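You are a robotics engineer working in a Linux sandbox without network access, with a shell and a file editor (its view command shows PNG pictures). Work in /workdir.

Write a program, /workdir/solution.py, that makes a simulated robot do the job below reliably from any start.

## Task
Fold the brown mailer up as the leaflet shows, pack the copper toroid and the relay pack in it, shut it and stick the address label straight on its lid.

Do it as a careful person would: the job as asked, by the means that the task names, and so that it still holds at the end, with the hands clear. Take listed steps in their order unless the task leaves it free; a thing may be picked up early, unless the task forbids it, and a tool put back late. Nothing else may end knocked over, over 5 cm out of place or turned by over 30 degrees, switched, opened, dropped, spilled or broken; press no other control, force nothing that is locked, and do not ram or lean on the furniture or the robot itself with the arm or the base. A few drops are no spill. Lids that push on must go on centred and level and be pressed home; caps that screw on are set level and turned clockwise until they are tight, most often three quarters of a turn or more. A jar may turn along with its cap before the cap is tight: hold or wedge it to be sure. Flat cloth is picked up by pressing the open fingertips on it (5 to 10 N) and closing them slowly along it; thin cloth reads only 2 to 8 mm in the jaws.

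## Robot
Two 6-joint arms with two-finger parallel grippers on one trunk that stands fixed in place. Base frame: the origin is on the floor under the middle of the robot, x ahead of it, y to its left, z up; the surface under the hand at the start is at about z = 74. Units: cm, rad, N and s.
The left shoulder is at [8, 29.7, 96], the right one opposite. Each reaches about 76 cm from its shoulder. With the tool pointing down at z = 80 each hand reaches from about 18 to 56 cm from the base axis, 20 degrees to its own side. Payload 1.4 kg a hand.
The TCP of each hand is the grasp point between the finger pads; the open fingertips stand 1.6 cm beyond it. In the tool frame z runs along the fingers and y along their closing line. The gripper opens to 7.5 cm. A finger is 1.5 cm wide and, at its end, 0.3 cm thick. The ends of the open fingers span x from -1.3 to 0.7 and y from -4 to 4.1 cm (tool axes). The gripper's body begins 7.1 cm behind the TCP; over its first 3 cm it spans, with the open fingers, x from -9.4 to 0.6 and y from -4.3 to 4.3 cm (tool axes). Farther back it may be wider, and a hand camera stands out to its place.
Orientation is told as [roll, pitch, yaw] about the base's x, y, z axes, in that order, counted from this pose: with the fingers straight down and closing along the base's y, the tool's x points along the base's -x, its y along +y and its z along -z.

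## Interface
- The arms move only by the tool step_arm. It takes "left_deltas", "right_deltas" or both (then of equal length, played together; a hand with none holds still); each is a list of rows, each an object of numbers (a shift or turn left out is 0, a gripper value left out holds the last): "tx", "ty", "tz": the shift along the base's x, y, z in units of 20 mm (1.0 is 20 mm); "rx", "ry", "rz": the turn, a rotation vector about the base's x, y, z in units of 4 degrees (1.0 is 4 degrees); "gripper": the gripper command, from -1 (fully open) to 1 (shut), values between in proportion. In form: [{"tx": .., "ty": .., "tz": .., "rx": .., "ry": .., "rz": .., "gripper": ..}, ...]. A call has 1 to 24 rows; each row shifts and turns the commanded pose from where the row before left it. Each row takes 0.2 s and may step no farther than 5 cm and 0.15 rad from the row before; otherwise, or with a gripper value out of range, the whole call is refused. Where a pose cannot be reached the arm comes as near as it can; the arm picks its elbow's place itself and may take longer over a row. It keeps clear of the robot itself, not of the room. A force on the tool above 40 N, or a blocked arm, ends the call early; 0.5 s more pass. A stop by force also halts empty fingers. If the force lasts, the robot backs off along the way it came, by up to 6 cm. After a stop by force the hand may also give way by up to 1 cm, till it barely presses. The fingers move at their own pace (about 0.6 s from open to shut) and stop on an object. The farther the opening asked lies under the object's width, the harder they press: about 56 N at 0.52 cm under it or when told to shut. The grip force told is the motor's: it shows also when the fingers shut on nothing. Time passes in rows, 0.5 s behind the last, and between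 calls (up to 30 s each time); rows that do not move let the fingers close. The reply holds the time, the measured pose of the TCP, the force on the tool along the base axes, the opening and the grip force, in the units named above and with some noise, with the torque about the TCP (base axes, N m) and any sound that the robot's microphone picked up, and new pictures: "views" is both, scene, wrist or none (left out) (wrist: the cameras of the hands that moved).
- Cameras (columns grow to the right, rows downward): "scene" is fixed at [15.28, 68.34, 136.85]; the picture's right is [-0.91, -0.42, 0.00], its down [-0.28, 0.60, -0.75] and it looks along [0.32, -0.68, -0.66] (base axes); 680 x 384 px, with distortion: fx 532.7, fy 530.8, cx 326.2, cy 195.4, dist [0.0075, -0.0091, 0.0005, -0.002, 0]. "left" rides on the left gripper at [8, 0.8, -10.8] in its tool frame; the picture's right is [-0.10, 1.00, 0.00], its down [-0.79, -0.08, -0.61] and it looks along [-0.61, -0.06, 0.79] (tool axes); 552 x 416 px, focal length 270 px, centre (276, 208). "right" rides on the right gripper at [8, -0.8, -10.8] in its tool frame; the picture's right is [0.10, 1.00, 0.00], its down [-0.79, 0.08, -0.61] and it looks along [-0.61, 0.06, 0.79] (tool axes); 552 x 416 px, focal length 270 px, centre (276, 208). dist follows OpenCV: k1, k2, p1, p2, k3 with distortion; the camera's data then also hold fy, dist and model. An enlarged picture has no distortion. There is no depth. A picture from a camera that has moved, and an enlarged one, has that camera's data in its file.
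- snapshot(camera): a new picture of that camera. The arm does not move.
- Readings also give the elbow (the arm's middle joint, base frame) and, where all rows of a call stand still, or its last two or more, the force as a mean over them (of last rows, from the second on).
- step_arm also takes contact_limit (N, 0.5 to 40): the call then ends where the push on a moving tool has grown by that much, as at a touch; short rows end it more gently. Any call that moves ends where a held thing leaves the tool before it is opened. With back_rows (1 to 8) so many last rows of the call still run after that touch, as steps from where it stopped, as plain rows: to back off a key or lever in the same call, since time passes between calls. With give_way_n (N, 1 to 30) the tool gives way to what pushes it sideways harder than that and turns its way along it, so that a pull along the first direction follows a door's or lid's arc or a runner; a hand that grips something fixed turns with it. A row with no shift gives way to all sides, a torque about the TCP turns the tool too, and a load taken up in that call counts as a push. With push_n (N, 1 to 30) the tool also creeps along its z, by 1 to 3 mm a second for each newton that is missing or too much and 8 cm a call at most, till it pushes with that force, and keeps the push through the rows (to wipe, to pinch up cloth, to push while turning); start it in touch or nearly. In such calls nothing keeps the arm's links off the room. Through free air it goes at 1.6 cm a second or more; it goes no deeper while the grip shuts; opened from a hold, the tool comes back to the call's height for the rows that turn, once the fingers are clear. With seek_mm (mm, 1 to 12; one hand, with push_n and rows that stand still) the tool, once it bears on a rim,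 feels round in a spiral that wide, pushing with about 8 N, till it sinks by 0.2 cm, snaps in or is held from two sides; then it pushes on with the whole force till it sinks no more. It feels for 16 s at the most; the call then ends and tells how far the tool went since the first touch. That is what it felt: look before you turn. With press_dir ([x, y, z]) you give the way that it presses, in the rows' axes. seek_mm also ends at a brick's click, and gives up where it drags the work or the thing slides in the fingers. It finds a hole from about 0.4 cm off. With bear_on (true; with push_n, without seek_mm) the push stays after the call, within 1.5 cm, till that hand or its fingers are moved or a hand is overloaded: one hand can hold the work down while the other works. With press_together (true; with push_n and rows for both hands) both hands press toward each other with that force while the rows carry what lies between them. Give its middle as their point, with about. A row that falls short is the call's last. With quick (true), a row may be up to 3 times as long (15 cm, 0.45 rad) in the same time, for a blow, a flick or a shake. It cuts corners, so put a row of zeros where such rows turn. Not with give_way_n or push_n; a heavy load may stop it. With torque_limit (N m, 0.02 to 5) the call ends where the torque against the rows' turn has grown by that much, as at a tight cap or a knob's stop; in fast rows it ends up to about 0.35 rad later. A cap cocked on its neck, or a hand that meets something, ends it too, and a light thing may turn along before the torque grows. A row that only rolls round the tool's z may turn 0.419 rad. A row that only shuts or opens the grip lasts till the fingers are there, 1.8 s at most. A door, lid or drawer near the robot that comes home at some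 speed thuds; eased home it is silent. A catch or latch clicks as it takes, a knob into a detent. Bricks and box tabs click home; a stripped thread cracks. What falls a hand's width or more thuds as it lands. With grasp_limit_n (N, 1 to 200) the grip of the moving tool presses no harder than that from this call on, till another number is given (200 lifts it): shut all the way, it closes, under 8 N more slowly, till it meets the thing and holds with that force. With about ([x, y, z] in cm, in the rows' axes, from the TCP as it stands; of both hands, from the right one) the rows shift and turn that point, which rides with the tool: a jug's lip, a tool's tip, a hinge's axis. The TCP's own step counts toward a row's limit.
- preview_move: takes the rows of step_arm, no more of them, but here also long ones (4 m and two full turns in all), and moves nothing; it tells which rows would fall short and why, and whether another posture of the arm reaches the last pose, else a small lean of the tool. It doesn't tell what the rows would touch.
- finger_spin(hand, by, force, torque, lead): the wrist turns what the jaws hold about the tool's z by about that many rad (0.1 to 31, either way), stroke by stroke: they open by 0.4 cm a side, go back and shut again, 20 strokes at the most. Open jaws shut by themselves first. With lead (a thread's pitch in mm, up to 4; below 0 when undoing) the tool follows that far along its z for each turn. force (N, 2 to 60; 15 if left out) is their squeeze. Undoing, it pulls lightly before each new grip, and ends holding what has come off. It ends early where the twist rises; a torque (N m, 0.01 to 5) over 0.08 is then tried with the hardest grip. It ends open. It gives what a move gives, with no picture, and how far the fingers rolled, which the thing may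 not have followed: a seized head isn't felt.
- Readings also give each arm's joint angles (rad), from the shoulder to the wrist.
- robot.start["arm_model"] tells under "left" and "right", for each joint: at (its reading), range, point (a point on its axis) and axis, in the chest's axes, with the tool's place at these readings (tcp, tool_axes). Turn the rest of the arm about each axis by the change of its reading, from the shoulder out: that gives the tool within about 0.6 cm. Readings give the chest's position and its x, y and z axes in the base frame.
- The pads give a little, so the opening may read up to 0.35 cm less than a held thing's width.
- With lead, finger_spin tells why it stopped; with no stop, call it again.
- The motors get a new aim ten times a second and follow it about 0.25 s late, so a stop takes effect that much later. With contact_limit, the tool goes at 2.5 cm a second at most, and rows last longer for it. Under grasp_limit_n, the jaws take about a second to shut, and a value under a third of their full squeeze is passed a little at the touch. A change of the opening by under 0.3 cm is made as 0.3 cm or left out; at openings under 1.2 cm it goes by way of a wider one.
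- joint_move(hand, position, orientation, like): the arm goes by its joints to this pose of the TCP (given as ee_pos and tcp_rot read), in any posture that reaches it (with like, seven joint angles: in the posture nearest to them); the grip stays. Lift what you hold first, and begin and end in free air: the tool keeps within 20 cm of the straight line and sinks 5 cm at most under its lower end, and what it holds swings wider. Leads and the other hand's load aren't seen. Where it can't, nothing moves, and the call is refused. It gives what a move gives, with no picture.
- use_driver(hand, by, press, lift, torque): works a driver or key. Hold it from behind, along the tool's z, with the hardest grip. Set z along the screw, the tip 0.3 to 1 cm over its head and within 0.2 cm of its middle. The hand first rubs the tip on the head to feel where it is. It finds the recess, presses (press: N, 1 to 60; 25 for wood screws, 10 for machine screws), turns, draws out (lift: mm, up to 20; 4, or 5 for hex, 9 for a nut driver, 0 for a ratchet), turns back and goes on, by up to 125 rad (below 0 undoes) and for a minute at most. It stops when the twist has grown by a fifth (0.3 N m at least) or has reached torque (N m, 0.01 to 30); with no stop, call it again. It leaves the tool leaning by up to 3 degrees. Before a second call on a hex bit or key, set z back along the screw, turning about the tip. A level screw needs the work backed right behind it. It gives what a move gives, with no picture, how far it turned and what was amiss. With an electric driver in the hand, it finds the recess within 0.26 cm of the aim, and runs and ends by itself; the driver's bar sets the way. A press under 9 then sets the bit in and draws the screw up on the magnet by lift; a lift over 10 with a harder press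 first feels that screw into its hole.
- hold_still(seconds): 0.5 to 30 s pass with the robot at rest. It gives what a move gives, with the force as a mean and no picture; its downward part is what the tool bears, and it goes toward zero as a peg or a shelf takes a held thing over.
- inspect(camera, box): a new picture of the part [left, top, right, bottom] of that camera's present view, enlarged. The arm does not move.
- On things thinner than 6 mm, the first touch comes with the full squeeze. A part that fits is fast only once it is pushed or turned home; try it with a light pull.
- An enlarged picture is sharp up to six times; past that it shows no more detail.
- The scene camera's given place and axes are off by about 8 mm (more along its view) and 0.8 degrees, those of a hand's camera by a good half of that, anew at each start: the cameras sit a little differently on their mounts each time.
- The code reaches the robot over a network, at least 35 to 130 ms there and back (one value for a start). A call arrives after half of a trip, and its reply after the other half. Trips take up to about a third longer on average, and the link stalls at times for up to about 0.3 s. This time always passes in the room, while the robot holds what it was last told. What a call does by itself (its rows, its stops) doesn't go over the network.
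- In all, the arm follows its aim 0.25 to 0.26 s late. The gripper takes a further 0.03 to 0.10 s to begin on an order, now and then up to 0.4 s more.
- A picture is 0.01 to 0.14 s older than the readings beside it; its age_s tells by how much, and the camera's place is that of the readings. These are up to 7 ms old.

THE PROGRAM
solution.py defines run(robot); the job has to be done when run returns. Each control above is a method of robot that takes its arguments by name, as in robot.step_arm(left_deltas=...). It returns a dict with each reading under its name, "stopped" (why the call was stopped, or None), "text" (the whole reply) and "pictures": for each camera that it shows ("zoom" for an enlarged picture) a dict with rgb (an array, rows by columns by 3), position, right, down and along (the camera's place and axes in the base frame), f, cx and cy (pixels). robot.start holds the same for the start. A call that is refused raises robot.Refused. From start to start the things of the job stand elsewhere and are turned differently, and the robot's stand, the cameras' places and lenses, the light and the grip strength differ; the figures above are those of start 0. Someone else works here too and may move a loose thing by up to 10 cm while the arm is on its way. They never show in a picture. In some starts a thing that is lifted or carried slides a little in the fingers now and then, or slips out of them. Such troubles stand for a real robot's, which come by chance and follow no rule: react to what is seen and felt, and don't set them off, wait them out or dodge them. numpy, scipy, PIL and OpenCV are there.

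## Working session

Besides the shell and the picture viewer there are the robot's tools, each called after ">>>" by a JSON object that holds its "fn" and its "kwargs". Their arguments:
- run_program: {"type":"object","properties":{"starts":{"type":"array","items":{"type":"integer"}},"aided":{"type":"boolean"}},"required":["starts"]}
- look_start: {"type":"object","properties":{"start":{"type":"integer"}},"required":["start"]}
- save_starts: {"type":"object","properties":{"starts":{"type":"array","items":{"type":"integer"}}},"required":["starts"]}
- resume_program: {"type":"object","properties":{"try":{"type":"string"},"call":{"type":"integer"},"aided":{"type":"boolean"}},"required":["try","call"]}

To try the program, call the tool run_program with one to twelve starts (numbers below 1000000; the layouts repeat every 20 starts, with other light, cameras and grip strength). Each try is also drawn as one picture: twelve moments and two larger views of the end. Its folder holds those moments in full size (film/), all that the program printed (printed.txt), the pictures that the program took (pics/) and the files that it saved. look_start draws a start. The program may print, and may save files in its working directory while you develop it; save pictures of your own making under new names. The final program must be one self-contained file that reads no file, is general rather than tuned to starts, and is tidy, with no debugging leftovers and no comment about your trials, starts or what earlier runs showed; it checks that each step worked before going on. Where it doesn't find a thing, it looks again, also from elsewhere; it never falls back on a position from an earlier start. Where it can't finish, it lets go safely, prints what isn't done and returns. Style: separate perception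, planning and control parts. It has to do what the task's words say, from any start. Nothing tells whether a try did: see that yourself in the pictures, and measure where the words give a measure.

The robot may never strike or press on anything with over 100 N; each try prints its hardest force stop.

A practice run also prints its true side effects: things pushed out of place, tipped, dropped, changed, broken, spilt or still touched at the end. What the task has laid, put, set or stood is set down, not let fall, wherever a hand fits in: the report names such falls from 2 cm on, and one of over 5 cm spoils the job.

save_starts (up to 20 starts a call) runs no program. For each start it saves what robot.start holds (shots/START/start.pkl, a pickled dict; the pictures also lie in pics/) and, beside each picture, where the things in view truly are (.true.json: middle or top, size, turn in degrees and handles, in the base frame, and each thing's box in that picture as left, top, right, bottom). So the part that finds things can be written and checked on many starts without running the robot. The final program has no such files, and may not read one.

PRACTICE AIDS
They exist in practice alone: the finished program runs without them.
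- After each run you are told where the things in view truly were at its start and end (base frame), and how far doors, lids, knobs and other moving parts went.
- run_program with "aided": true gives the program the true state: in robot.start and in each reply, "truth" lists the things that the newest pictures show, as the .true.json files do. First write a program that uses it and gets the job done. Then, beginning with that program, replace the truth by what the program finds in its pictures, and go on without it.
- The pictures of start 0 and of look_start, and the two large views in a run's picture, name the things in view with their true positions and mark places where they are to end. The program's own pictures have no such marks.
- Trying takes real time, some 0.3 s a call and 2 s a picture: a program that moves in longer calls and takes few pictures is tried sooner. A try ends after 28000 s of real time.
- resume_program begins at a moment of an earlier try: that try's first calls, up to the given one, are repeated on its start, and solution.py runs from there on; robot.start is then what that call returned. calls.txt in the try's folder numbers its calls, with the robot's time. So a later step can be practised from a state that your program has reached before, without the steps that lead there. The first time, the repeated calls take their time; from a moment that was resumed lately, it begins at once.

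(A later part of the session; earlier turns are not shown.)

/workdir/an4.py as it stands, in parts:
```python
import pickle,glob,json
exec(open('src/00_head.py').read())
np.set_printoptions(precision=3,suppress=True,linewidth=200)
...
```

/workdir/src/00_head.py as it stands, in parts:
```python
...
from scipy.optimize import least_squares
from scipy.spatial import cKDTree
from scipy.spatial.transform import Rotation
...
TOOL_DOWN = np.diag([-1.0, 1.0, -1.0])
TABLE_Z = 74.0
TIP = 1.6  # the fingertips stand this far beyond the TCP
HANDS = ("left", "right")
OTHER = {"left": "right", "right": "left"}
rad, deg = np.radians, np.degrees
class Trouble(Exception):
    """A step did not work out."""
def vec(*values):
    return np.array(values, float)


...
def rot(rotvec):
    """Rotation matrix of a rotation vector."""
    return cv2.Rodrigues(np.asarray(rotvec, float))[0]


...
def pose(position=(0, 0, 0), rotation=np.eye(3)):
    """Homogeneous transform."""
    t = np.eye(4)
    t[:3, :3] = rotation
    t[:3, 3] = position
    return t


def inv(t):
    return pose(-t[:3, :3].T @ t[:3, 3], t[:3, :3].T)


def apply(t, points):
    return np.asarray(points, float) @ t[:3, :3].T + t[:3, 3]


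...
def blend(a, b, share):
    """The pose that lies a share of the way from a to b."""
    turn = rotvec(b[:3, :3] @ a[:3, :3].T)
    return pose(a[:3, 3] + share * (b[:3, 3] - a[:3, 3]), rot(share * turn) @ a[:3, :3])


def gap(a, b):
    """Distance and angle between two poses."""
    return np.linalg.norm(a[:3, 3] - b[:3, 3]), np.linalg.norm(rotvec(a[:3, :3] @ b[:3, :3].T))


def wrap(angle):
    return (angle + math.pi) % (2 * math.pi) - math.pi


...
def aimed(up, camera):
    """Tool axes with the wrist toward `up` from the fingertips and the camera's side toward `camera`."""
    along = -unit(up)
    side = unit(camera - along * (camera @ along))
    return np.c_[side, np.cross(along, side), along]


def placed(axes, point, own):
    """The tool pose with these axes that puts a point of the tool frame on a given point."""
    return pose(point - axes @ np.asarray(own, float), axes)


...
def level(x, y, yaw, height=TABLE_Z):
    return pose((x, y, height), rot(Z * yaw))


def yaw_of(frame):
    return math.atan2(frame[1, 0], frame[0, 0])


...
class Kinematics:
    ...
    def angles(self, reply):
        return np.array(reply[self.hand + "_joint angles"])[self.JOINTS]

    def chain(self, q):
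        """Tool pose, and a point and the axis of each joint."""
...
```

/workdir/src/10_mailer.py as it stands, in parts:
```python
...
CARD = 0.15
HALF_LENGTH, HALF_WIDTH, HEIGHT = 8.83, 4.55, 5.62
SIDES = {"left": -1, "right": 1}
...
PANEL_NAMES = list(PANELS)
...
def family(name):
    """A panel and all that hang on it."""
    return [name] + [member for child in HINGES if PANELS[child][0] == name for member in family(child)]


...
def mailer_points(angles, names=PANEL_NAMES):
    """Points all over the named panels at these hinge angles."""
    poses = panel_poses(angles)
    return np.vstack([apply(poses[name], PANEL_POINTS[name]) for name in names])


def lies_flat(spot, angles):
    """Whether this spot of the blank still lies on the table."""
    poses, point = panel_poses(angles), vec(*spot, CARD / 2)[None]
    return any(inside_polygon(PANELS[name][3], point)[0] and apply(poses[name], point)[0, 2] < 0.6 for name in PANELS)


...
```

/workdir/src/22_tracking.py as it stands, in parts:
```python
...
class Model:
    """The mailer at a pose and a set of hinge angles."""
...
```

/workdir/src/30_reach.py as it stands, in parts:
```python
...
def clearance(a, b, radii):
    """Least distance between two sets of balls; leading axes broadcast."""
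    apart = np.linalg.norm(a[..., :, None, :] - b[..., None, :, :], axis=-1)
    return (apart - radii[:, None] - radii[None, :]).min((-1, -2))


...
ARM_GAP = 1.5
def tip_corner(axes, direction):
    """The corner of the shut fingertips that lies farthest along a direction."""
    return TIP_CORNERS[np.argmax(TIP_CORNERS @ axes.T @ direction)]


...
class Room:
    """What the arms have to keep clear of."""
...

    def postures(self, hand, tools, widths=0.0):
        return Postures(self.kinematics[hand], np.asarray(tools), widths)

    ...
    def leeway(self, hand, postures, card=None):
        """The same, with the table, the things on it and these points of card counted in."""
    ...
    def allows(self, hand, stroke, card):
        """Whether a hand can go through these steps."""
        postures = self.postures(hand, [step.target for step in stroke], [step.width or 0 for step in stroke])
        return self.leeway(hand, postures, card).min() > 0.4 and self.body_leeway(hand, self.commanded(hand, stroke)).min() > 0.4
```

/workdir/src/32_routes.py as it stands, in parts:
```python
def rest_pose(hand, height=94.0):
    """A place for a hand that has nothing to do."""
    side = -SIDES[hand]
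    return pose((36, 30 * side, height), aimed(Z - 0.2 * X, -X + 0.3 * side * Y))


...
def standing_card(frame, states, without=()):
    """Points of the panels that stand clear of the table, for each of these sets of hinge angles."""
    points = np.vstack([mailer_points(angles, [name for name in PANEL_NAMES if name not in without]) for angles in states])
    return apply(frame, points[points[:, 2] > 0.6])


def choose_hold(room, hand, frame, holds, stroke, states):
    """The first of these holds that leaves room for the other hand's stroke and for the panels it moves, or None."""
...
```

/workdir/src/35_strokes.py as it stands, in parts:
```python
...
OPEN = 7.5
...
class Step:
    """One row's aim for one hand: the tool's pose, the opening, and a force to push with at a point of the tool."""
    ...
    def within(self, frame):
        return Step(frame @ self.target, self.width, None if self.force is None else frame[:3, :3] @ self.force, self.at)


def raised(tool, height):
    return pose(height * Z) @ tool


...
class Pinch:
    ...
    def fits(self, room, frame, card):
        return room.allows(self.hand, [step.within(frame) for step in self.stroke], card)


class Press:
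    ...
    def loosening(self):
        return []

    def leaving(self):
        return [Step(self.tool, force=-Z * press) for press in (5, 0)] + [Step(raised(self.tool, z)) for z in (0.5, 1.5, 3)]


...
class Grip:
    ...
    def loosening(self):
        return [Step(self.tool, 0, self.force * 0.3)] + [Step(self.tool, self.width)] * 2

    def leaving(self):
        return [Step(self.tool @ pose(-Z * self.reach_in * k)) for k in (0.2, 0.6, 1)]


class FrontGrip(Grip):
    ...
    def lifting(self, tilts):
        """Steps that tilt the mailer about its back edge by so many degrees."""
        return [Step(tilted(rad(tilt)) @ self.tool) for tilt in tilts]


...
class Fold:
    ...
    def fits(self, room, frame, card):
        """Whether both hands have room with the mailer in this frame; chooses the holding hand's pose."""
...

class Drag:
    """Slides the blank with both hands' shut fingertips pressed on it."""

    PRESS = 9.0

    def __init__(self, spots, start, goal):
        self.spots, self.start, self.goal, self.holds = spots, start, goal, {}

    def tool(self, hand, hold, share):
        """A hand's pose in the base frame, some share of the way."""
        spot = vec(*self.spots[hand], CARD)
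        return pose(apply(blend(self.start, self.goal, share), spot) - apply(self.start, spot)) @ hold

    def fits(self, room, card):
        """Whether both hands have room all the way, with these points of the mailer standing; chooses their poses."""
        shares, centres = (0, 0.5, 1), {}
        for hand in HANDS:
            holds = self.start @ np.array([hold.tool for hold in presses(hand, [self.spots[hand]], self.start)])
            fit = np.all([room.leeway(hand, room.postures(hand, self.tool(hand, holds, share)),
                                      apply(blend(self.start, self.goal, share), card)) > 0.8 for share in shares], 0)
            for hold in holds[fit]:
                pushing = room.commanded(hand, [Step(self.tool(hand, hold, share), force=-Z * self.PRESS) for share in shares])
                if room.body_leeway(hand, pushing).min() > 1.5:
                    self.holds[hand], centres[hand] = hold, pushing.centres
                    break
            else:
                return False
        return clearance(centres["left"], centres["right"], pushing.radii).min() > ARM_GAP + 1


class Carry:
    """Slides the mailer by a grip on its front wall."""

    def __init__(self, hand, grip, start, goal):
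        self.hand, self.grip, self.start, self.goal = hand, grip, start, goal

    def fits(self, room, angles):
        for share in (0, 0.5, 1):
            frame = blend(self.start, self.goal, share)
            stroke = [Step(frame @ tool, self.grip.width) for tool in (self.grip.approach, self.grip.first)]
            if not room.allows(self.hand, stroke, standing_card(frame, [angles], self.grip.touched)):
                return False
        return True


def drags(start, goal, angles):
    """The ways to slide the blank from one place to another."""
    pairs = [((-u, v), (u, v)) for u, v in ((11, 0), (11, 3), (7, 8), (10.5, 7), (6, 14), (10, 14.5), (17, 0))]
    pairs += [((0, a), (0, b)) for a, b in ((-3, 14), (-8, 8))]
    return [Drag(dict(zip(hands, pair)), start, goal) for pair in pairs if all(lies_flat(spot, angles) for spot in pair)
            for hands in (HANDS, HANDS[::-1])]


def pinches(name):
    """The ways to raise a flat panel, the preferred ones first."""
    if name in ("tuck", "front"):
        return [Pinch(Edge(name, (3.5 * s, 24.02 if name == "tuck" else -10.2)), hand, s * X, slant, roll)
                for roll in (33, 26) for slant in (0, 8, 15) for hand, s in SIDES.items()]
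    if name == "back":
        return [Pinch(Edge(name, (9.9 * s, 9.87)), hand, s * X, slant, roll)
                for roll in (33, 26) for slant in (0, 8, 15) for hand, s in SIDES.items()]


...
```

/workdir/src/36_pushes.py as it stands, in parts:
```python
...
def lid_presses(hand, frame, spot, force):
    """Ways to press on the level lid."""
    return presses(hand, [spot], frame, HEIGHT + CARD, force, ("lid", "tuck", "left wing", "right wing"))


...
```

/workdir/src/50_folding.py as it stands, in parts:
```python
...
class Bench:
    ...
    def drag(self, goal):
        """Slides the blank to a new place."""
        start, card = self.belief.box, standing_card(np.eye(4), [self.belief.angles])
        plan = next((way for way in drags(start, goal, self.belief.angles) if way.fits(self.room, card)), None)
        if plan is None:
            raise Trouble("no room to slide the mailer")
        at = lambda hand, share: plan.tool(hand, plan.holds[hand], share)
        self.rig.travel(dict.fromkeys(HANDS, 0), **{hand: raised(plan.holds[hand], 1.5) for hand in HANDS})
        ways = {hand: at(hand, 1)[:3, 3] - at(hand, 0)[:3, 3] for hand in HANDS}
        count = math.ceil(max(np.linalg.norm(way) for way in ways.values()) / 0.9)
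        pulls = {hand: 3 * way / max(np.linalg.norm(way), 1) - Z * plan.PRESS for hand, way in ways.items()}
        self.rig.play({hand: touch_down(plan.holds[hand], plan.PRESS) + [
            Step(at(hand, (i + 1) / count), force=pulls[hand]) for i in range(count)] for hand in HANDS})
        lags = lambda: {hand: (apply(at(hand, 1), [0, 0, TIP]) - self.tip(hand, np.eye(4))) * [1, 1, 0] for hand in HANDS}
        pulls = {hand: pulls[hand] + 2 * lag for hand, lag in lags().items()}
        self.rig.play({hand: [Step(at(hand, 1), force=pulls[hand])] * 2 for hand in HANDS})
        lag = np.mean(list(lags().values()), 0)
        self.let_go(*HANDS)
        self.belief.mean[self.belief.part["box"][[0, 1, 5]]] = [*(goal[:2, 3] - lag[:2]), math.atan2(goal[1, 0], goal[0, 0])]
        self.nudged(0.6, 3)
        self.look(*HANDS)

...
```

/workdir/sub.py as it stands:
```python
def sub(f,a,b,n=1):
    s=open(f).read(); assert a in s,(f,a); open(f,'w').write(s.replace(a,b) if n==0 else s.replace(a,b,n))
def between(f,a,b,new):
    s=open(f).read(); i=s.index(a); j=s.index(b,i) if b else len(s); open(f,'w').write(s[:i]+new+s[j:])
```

```bash
cd /workdir
cat > src/37_places.py <<'E'
# ---------------------------------------------------------------- planning: where the mailer should lie

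BEST_PLACE = level(37.5, 0, rad(-92))


def fitting(room, frame, ways, angles, name):
    """The first of these ways to work on a panel for which there is room with the mailer in this frame, or None."""
    card = standing_card(frame, [angles], family(name))
    return next((way for way in ways if way.fits(room, frame, card)), None)


def mailer_room(room, frames, angles):
    """For each frame, how far the mailer stays from the things around it, from the robot, and from toppling off the table."""
    shape = mailer_points(angles)
    shape = shape[np.unique(np.rint(shape / 2.2), axis=0, return_index=True)[1]]
    shape = np.vstack([shape[::3], Model(np.eye(4), angles).points[::3]])
    gaps = []
    for part in np.array_split(np.asarray(frames), len(frames) // 1000 + 1):
        points = shape @ np.swapaxes(part[:, :3, :3], 1, 2) + part[:, None, :3, 3]
        limits = [thing.distance(points) for thing in room.things.values()] + [points[..., 0] - 10.5]
        limits.append(np.where(shape[:, 2] > 1.2, room.BEAM.distance(points), np.inf))
        gaps.append(np.minimum(np.min(limits, (0, 2)), part[:, 0, 3] + 3.5 * part[:, 0, 1] - room.things["table"].edge - 5))
    return np.concatenate(gaps)


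def awkwardness(frame, wanted):
    shift = np.abs(frame[:2, 3] - wanted[:2, 3])
    return shift @ [1, 0.12] + 0.3 * deg(abs(wrap(yaw_of(frame) - yaw_of(wanted))))


def best_frame(room, wanted, angles, suits):
    """The frame nearest to the wanted one in which the mailer has room and which suits the next job, also if it is
    missed a little."""
    frames = sorted((level(wanted[0, 3] + x, y, yaw_of(wanted) + rad(turn)) for x in np.arange(-9, 7.6, 1.5)
                     for y in wanted[1, 3] + np.arange(-21, 22, 3) for turn in (0, -4, 4, -9, 9, -16, 16, -25, 25, -35, 35)),
                    key=lambda frame: awkwardness(frame, wanted))
    front = 11.5 if angles["front"] < rad(55) else 6
    frames = [frame for frame, spare in zip(frames, mailer_room(room, frames, angles))
              if spare > 0.7 and min(apply(frame, vec(u, -front, 0))[0] for u in (-4, 4)) > room.things["table"].edge]
    fallback = None
    for frame in frames[:160]:
        if suits(frame):
            if all(suits(frame @ level(0, 0.6 * way, rad(2 * way), 0)) for way in (-1, 1)):
                return frame
            fallback = frame if fallback is None else fallback
    if fallback is None:
        raise Trouble("there is no place to work on the mailer")
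    return fallback


def frames_between(start, goal):
    count = max(1, math.ceil(max(np.array(gap(start, goal)) / [1.2, rad(4)])))
    return [blend(start, goal, share) for share in np.linspace(0, 1, count + 1)]


def plan_slide(room, start, goal, angles):
    """Frames, closely spaced, through which the mailer can slide from one to another."""
    direct = frames_between(start, goal)
    spare = mailer_room(room, direct, angles)
    if spare.min() > min(spare[0], spare[-1], 1.5) - 0.25:
        return direct
    axes = np.arange(16, 54, 1.5), np.arange(-26, 27, 2.0), rad(np.arange(0, 360, 10))
    states = np.stack(np.meshgrid(*axes, indexing="ij"), -1)
    index = np.arange(states.size // 3).reshape(states.shape[:3])
    frames = np.array([level(*state) for state in states.reshape(-1, 3)])
    toll = 1 + 12 * np.maximum(0, 2 - mailer_room(room, frames, angles)) ** 2
    toll[np.r_[index[[0, -1]].ravel(), index[:, [0, -1]].ravel()]] = 1e6
    links = [(index.ravel(), np.roll(index, step, (0, 1, 2)).ravel(), np.linalg.norm(np.multiply(step, [1.5, 2, 2.6])))
             for step in itertools.product((-1, 0, 1), repeat=3) if any(step)]
    first, second, costs = (np.concatenate(parts) for parts in zip(*[(a, b, length * (toll[a] + toll[b])) for a, b, length in links]))
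    nearest = lambda frame: np.argmin(np.linalg.norm(frames[:, :2] - frame[:2], axis=(1, 2)) + 1e-5 * toll
                                      + 20 * np.linalg.norm(frames[:, :2, 0] - frame[:2, 0], axis=1))
    before = dijkstra(csr_matrix((costs, (first, second))), indices=nearest(goal), return_predecessors=True)[1]
    nodes = [nearest(start)]
    while before[nodes[-1]] >= 0:
        nodes.append(before[nodes[-1]])
    corners = [start] + list(frames[nodes[1:-1]]) + [goal]
    spare, path, here = mailer_room(room, corners, angles), [start], 0
    while here < len(corners) - 1:
        there = next((k for k in range(len(corners) - 1, here + 1, -1)
                      if mailer_room(room, frames_between(corners[here], corners[k]), angles).min()
                      > min(spare[here:k + 1].min(), 1.5) - 0.25), here + 1)
        path, here = path + frames_between(corners[here], corners[there])[1:], there
    return path


class Slide:
    """Slides the mailer along as much of a path as one hand can, with its open fingertips pressed on the card."""

    PRESS = 11.0

    def __init__(self, room, path, angles):
        shut = angles["lid"] > rad(80)
        spots = [(0, 0)] if shut else [(0, 0), (0, 3.5), (0, 7.3), (0, 14.5), (-5, 0), (5, 0), (-11.5, 0), (11.5, 0), (0, -6)]
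        lying = lambda tips: all(abs(v) < 3.8 if shut else lies_flat((u, v), angles) for u, v, _ in tips)
        tips = vec(0, 4.2, TIP) * vec(1, 1, 1, 1, -1, 1).reshape(2, 3)
        holds = [placed(aimed(Z + side * math.tan(rad(lean)), side), vec(*spot, CARD + HEIGHT * shut), (0.3 * (lean > 0), 0, TIP))
                 for spot in spots for side in map(heading, rad(np.arange(0, 360, 30))) for lean in (0, 10)]
        holds = np.array([hold for hold in holds if lying(apply(hold, tips))])
        tools = np.array(path)[None] @ holds[:, None]
        card = standing_card(path[0], [angles], PANEL_NAMES if shut else ())
        best = (0, None, None, 0)
        for hand in HANDS:
            postures = room.postures(hand, tools, OPEN)
            spare = np.minimum(room.leeway(hand, postures), postures.centres[..., 0, 0] * 0 + tools[..., 0, 3] - room.things["table"].edge - 4.5)
            spare[:, 0] = np.minimum(spare[:, 0], room.leeway(hand, room.postures(hand, raised(tools[:, 0], 4), OPEN), card))
            spare[:, 1:][np.abs(np.diff(postures.q, axis=1)).max(-1) > 1] = 0
            spare = np.minimum.accumulate(spare, 1)
            reached = np.sum(spare > 1.2, 1)
            merit = (reached + 0.4 * np.minimum(spare[np.arange(len(holds)), reached - 1], 3)
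                     - 0.05 * np.linalg.norm(holds[:, :2, 3] - [0, 2], axis=1) + 0.5 * (holds[:, 2, 2] < -0.999)) * (reached > 1)
            best = max(best, (merit.max(), hand, holds[merit.argmax()], reached[merit.argmax()]), key=lambda choice: choice[0])
        _, self.hand, self.hold, reached = best
        if self.hand is None:
            raise Trouble("no room to slide the mailer")
        self.path = path[:reached]


def vantage(room, hand, target, bearings, elevations, distances, card):
    """The first pose with room for the hand from which its camera sees a point clear of the fingers."""
    lens = vec(8, 0, -10.8)
    tools = [placed(aimed(side * math.cos(rad(up + 16)) + Z * math.sin(rad(up + 16)), side),
                    target + distance * (side * math.cos(rad(up)) + Z * math.sin(rad(up))), lens)
             for side in map(heading, bearings) for distance in distances for up in elevations]
    spare = room.leeway(hand, room.postures(hand, tools, OPEN), card)
    return tools[np.argmax(np.minimum(spare, 1.5))]


def vantages(room, box, angles):
    """Poses from which both hands see the whole mailer."""
    points = apply(box, mailer_points(angles))
    middle = (points.min(0) + points.max(0)) / 2 * [1, 1, 0] + Z * (TABLE_Z + 4)
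    for turn in (0, 15, 30):
        tools = {hand: vantage(room, hand, middle, -side * rad(np.array([125, 110, 140, 95, 75]) - turn), (42, 36, 48), (38, 34), points)
                 for hand, side in SIDES.items()}
        left, right = (room.postures(hand, tools[hand]) for hand in HANDS)
        if clearance(left.centres, right.centres, left.radii) > ARM_GAP + 2:
            return tools
    return {hand: rest_pose(hand, 100) for hand in HANDS}


def survey_poses():
    """Poses of both hands that between them show the whole table."""
    for x, y, z, turn, lean in ((25, 27, 101, -20, 0), (25, 27, 101, 22, 0), (38, 24, 99, -5, 28)):
        yield {hand: pose((x, -side * y, z), rot(Z * rad(-side * turn)) @ rot(-Y * rad(lean)) @ TOOL_DOWN) for hand, side in SIDES.items()}


def calibration_poses(room, hand, middle):
    """Varied poses from which a hand sees the flat blank."""
    side = SIDES[hand]
    tools = [pose(middle + [x, side * y, z], rot(Z * rad(side * turn)) @ rot(Y * rad(pitch)) @ rot(X * rad(side * roll)) @ TOOL_DOWN)
             for x, y, z, turn, pitch, roll in ((5, -10, 14, 0, 0, 0), (3, -4, 10, 50, -25, 0), (0, 0, 10, -20, -25, 20),
                                                (0, -4, 9, 30, 0, -25), (3, -9, 8, 80, -10, 0), (3, 0, 8, 0, -20, 0))]
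    return [tool for tool, spare in zip(tools, room.leeway(hand, room.postures(hand, tools, OPEN))) if spare > 1]
E
cat > src/38_things.py <<'E'
# ---------------------------------------------------------------- planning: moving the items and the label

FINGERTIP = vec(0, 0, TIP)


def glide(room, hand, start, end):
    """Tool poses up to the last of two, with the fingertips on a straight line and the wrist turning within its range."""
    (first, last), tips = room.postures(hand, [start, end]).q, [apply(tool, FINGERTIP) for tool in (start, end)]
    count = math.ceil(max(np.linalg.norm(tips[1] - tips[0]) / 1.8, np.abs(last - first).max() / 0.08, 1))
    return [placed(room.kinematics[hand].chain(first + share * (last - first))[0][:3, :3], tips[0] + share * (tips[1] - tips[0]),
                   FINGERTIP) for share in np.arange(1, count) / count] + [end]


class Transfer:
    """Takes an item by its sides and sets it down elsewhere. In its frames x points to the camera's side."""

    LOW, HIGH = 2.6, 7.3  # heights at which it passes over the other item, and over the mailer's walls

    def __init__(self, hand, item, frame, turn, lean):
        self.hand, self.item, self.turn = hand, item, level(0, 0, rad(turn), 0)
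        self.width = 2 * item.half[int(turn % 180 == 0)]
        axes = aimed(Z + X * math.tan(rad(lean)), X)
        centred = placed(axes, np.zeros(3), (-0.15, 0, TIP - 0.6))
        self.grip = raised(centred, 0.2 - apply(centred, tip_corner(axes, -Z))[2])
        self.aim(frame)

    def aim(self, frame):
        self.taking = frame @ self.turn @ self.grip
        self.approach = self.taking @ pose(-7.5 * Z)

    def can_take(self, room, card):
        return room.allows(self.hand, [Step(tool, OPEN) for tool in (self.approach, blend(self.approach, self.taking, 0.5), self.taking)], card)

    def can_bring(self, room, card, target, gate=None):
        """Whether it can be set down in a frame, passing high over a gate if one is given; plans the way."""
        self.setting, height = target @ self.grip, self.LOW if gate is None else self.HIGH
        self.leaving = self.setting @ pose(-Z * (height + 1))
        if not room.allows(self.hand, [Step(tool, self.width + 0.9) for tool in (self.setting, self.leaving)], card):
            return False
        corners = [raised(self.taking, self.LOW), raised(self.setting, height)]
        if gate is not None:
            over = pose(gate - target[:3, 3]) @ self.setting
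            corners[1:1] = [raised(over, self.LOW), raised(over, height)]
        self.way = corners[:1] + [tool for a, b in zip(corners, corners[1:]) for tool in glide(room, self.hand, a, b)]
        hull = np.vstack([apply(tool @ inv(self.turn @ self.grip), self.item.hull) for tool in self.way])
        if min(thing.distance(hull).min() for thing in room.things.values()) < 0.4 or (len(card) and cKDTree(card).query(hull)[0].min() < 1):
            return False
        return room.allows(self.hand, [Step(tool, self.width) for tool in self.way[::2] + [raised(self.setting, height / 2)]], card)

    @property
    def result(self):
        """The item's pose afterwards."""
        frame = self.setting @ inv(self.turn @ self.grip)
        return level(*frame[:2, 3], 0 if self.item.round else yaw_of(frame))


def takings(room, item, frame, card, leans, turns=()):
    """The ways to take an item that there is room for, the preferred ones first."""
    for hand in HANDS:
        toward = room.kinematics[hand].points[0] - frame[:3, 3]
        facing = lambda turn: abs(wrap(yaw_of(frame) + rad(turn) - math.atan2(toward[1], toward[0])))
        for group in ([range(0, 360, 30)] if item.round else [(0, 180), turns]):
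            for lean in leans:
                ways = (Transfer(hand, item, frame, turn, lean) for turn in sorted(group, key=facing)[:5])
                yield from (way for way in ways if way.can_take(room, card))


PACKED_AT = {RELAY: -3.1, TOROID: 3.4}


def plan_packing(room, item, frame, box, angles):
    """A transfer of an item into the open mailer, or None."""
    card, room = standing_card(box, [angles]), room.without(item.name)
    for way in takings(room, item, frame, card, (14, 24, 33)):
        side = SIDES[way.hand]
        for back, lean in ((0.1, 5), (0, 9), (-0.2, 12)):
            target = box @ pose((PACKED_AT[item], back, CARD + 2.2 * math.sin(rad(lean))), rot(X * rad(lean)) @ rot(Z * math.pi * (side < 0)))
            if way.can_bring(room, card, target, apply(box, vec(16.5 * side, -1.5, CARD))):
                return way
    return None


def parking_spots(room, near, kept_clear):
    """Free spots on the left of the table that lie apart from some points, the better ones first."""
    spots = np.array([(x, y, TABLE_Z) for x in np.arange(max(room.things["table"].edge + 6, 26), 53, 3) for y in np.arange(24, 47, 2.75)])
    spots = spots[np.min([thing.distance(spots) for thing in room.things.values()], 0) > 6.5]
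    apart = cKDTree(kept_clear).query(spots)[0]
    cost = -3 * np.minimum(apart, 12) + 0.1 * np.linalg.norm(spots - near, axis=1) + 0.3 * np.linalg.norm(spots[:, :2] - [36, 36], axis=1)
    return spots[np.argsort(cost)]


def plan_parking(room, item, frame, card, kept_clear):
    """A transfer of an item to a spot that is out of the way and easy to reach, or None."""
    room = room.without(item.name)
    spots = parking_spots(room, frame[:3, 3], kept_clear)[:8]
    for way in itertools.islice(takings(room, item, frame, card, (8, 20, 32, 42, 52), (90, 270)), 12):
        for spot in spots:
            for bearing in (180, 150, 210, 120, 240) if way.width < 5 else (110, 250, 90, 270):
                if way.can_bring(room, card, level(*spot[:2], rad(bearing))):
                    return way
    return None


LABEL_PLACE = pose((1.2, 0.15, HEIGHT + CARD))  # on the shut lid


class Peel:
    """Takes the label by its free edge. Poses are in the label's frame."""

    OPENING = 2.6

    def __init__(self, hand, camera, slant, pitch):
        self.hand, self.axes = hand, rot(X * rad(-pitch)) @ rot(Z * rad(slant)) @ aimed(-Y, camera * X)
        self.grip = self.tool(0, -1.75, 0)
        self.approach = self.grip @ pose(-3.2 * Z)
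        self.viewing = raised(self.grip @ pose(-6.5 * Z), 1.5)
        self.loosening = [self.tool(camera * along, -1.75, 0.2) for along in (0.6, 1.2, 1.8, 2.4, 2.4, 1.6, 0.8, 0, -0.8, -1.6, -1.6, -0.8, 0)]
        self.lifting = [self.tool(0, -1.75 - back, up) for back, up in ((0.2, 0.6), (0.6, 1.4), (1.3, 2.4), (3, 3.4), (5, 4))]
        self.leaving = [self.tool(0, -1.75 - back, 0.55 + 0.3 * back, 3) for back in np.arange(0, 4.1, 0.3)] + [self.tool(0, -7, 4, 3)]

    def tool(self, along, inward, up, dip=0):
        return placed(rot(X * rad(-dip)) @ self.axes, vec(along, inward, up), FINGERTIP)

    def can_take(self, room, label):
        tools = [self.viewing, self.approach, self.grip, self.loosening[3], self.loosening[-3], self.lifting[-1]]
        return room.allows(self.hand, [Step(label @ tool, self.OPENING) for tool in tools], None)

    def can_lay(self, room, box, angles):
        """Whether both hands have room at the lid; chooses the pose of the one that presses the label on."""
        stroke = [Step(LABEL_PLACE @ tool, 1.0) for tool in (raised(self.grip, 3), self.grip, self.leaving[0], self.leaving[-1])]
        if not room.allows(self.hand, [step.within(box) for step in stroke], None):
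            return False
        holder = OTHER[self.hand]
        spot = apply(LABEL_PLACE, vec(2.3 * SIDES[holder], 1.2, 0))[:2]
        self.hold = choose_hold(room, holder, box, lid_presses(holder, box, spot, 13), stroke, [angles])
        return self.hold is not None


def peels():
    return [Peel("right", camera, slant, pitch) for pitch in (25, 35, 45) for slant in (0, 22, -22, 45, -45) for camera in (1, -1)]
E
python3 - <<'E'
from sub import *
sub('src/00_head.py','from scipy.spatial import cKDTree','from scipy.sparse import csr_matrix\nfrom scipy.sparse.csgraph import dijkstra\nfrom scipy.spatial import cKDTree')
sub('src/30_reach.py','''    def postures(self, hand, tools''','''    def without(self, *names):
        room = Room(self.kinematics, self.belief)
        room.things = {name: thing for name, thing in self.things.items() if name not in names}
        return room

    def postures(self, hand, tools''')
sub('src/37_places.py','postures.centres[..., 0, 0] * 0 + ','')
between('src/35_strokes.py','class Drag:','class Carry:','')
between('src/35_strokes.py','def drags(','def pinches(','')
E
grep -n "class Carry" -A3 src/35_strokes.py | head; grep -n "def pinches" -B3 src/35_strokes.py; cat sub.py
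```

```text
166:class Carry:
167-    """Slides the mailer by a grip on its front wall."""
168-
169-    def __init__(self, hand, grip, start, goal):
178-        return True
179-
180-
181:def pinches(name):
def sub(f,a,b,n=1):
    s=open(f).read(); assert a in s,(f,a); open(f,'w').write(s.replace(a,b) if n==0 else s.replace(a,b,n))
def between(f,a,b,new):
    s=open(f).read(); i=s.index(a); j=s.index(b,i) if b else len(s); open(f,'w').write(s[:i]+new+s[j:])
```

```bash
cd /workdir && cut -c1-230 runs/114_start14/printed.txt; cut -c1-230 runs/112_start14/printed.txt | tail -12; cut -c1-200 runs/116_start14/printed.txt | grep -v '^ *\[' | tail -9
```

```text
u0.6 [-0.01 -1.67  0.19] 0.03 [6.5, 3.6, -5.3] [-0.17, 0.08, -0.5] ([57.9, -29.1, 81.9], -109.0, 0, [81.5, 82.3]) [63.3, -30.9, 77.7] -109.0
u1.2 [ 0.04 -1.64  0.22] 0.03 [7.0, 4.6, -6.1] [-0.19, 0.03, -0.44] ([57.9, -29.1, 81.9], -109.0, 0, [81.5, 82.3]) [63.3, -30.9, 77.7] -109.0
u1.8 [ 0.84 -1.56  0.14] 0.03 [5.3, 3.1, -5.7] [0.09, 0.07, 0.07] ([57.7, -29.9, 81.8], -110.0, 5, [81.3, 82.3]) [63.3, -30.9, 77.7] -109.0
away [ 2.13 -2.93  2.93] 0.03 [5.8, 0.7, -5.7] [0.01, -0.07, 0.1] ([56.0, -30.9, 84.7], -113.0, 5, [84.2, 85.1]) [63.3, -30.9, 77.7] -109.0
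away [ 1.84 -7.03  4.94] 0.03 [4.5, 0.2, -4.4] [0.02, -0.05, 0.12] ([52.2, -29.3, 86.7], -112.0, 6, [86.2, 87.1]) [63.3, -30.9, 77.7] -109.0
CHECKPOINT peeled call 438
observer leeway 4.855526650541156
shut [-0.11 -1.68  0.21] 0.03 [-8.0, -1.1, 5.9] ([57.9, -29.1, 81.9], 0, [81.5, 82.3]) [63.3, -30.9, 77.7]
CHECKPOINT gripped call 428
p0 [-0.1  -1.52  0.5 ] 0.03 [1.2, 0.5, -5.1] ([57.9, -29.1, 82.2], 0, [81.5, 82.8]) [63.3, -30.9, 77.7]
p1 [-0.11 -1.25  0.84] 0.03 [-8.8, -1.0, -1.4] ([57.9, -29.2, 82.4], 0, [81.5, 83.2]) [63.3, -30.9, 77.7]
p2 [-0.1  -1.17  0.9 ] 0.03 [-12.6, -0.3, -1.8] ([57.9, -29.2, 82.4], 0, [81.5, 83.2]) [63.3, -30.9, 77.7]
p3 [-0.08 -1.14  1.02] 0.03 [-10.7, 0.8, -3.0] ([57.9, -29.2, 82.4], 0, [81.5, 83.2]) [63.3, -30.9, 77.7]
p4 [-0.1  -1.08  1.17] 0.03 [-16.3, 0.3, -3.4] ([57.9, -29.2, 82.4], 0, [81.5, 83.2]) [63.3, -30.9, 77.7]
p5 [-0.05 -1.02  1.34] 0.03 [-14.0, 0.6, -3.1] ([57.9, -29.3, 82.4], 0, [81.5, 83.3]) [63.3, -30.9, 77.7]
p6 [-0.08 -0.56  2.53] 0.0 [-4.0, 1.4, -11.8] ([58.4, -29.2, 83.1], 4, [82.1, 84.1]) [63.6, -31.0, 78.1]
CHECKPOINT peeled call 442
held [-0.71 -1.62  0.13] 0.03 [1.3, -1.0, -6.2] ([38.9, -3.8, 80.0], -99.0, 3, [79.6, 80.5]) [39.3, -2.7, 79.5] 91.5
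open [-0.89 -1.49  0.63] 0.99 [-0.3, 1.9, -5.9] ([38.9, -3.8, 80.1], -99.0, 3, [79.5, 80.6]) [39.3, -2.7, 79.5] 91.5
back [-0.36 -2.18  0.56] 0.99 [3.6, 3.4, -4.6] ([38.9, -3.8, 79.9], -99.0, 3, [79.5, 80.2]) [39.3, -2.7, 79.5] 91.5
back [-0.37 -3.03  0.78] 0.99 [3.1, 3.2, -4.1] ([38.9, -3.8, 79.7], -99.0, 3, [79.5, 79.9]) [39.3, -2.7, 79.5] 91.5
back [-0.38 -4.02  1.06] 0.99 [2.7, 2.1, -5.2] ([38.9, -3.8, 79.7], -99.0, 3, [79.5, 79.9]) [39.3, -2.7, 79.5] 91.5
back [-0.78 -5.43  1.67] 0.99 [2.3, -1.3, -4.8] ([38.9, -3.8, 79.7], -99.0, 3, [79.5, 79.9]) [39.3, -2.7, 79.5] 91.5
CHECKPOINT left call 472
observer leeway 7.720084959408944
free [-0.73 -6.98  5.25] 0.99 [1.3, -1.4, -4.6] ([38.9, -3.8, 79.7], -99.0, 3, [79.5, 79.9]) [39.3, -2.7, 79.5] 91.5
```

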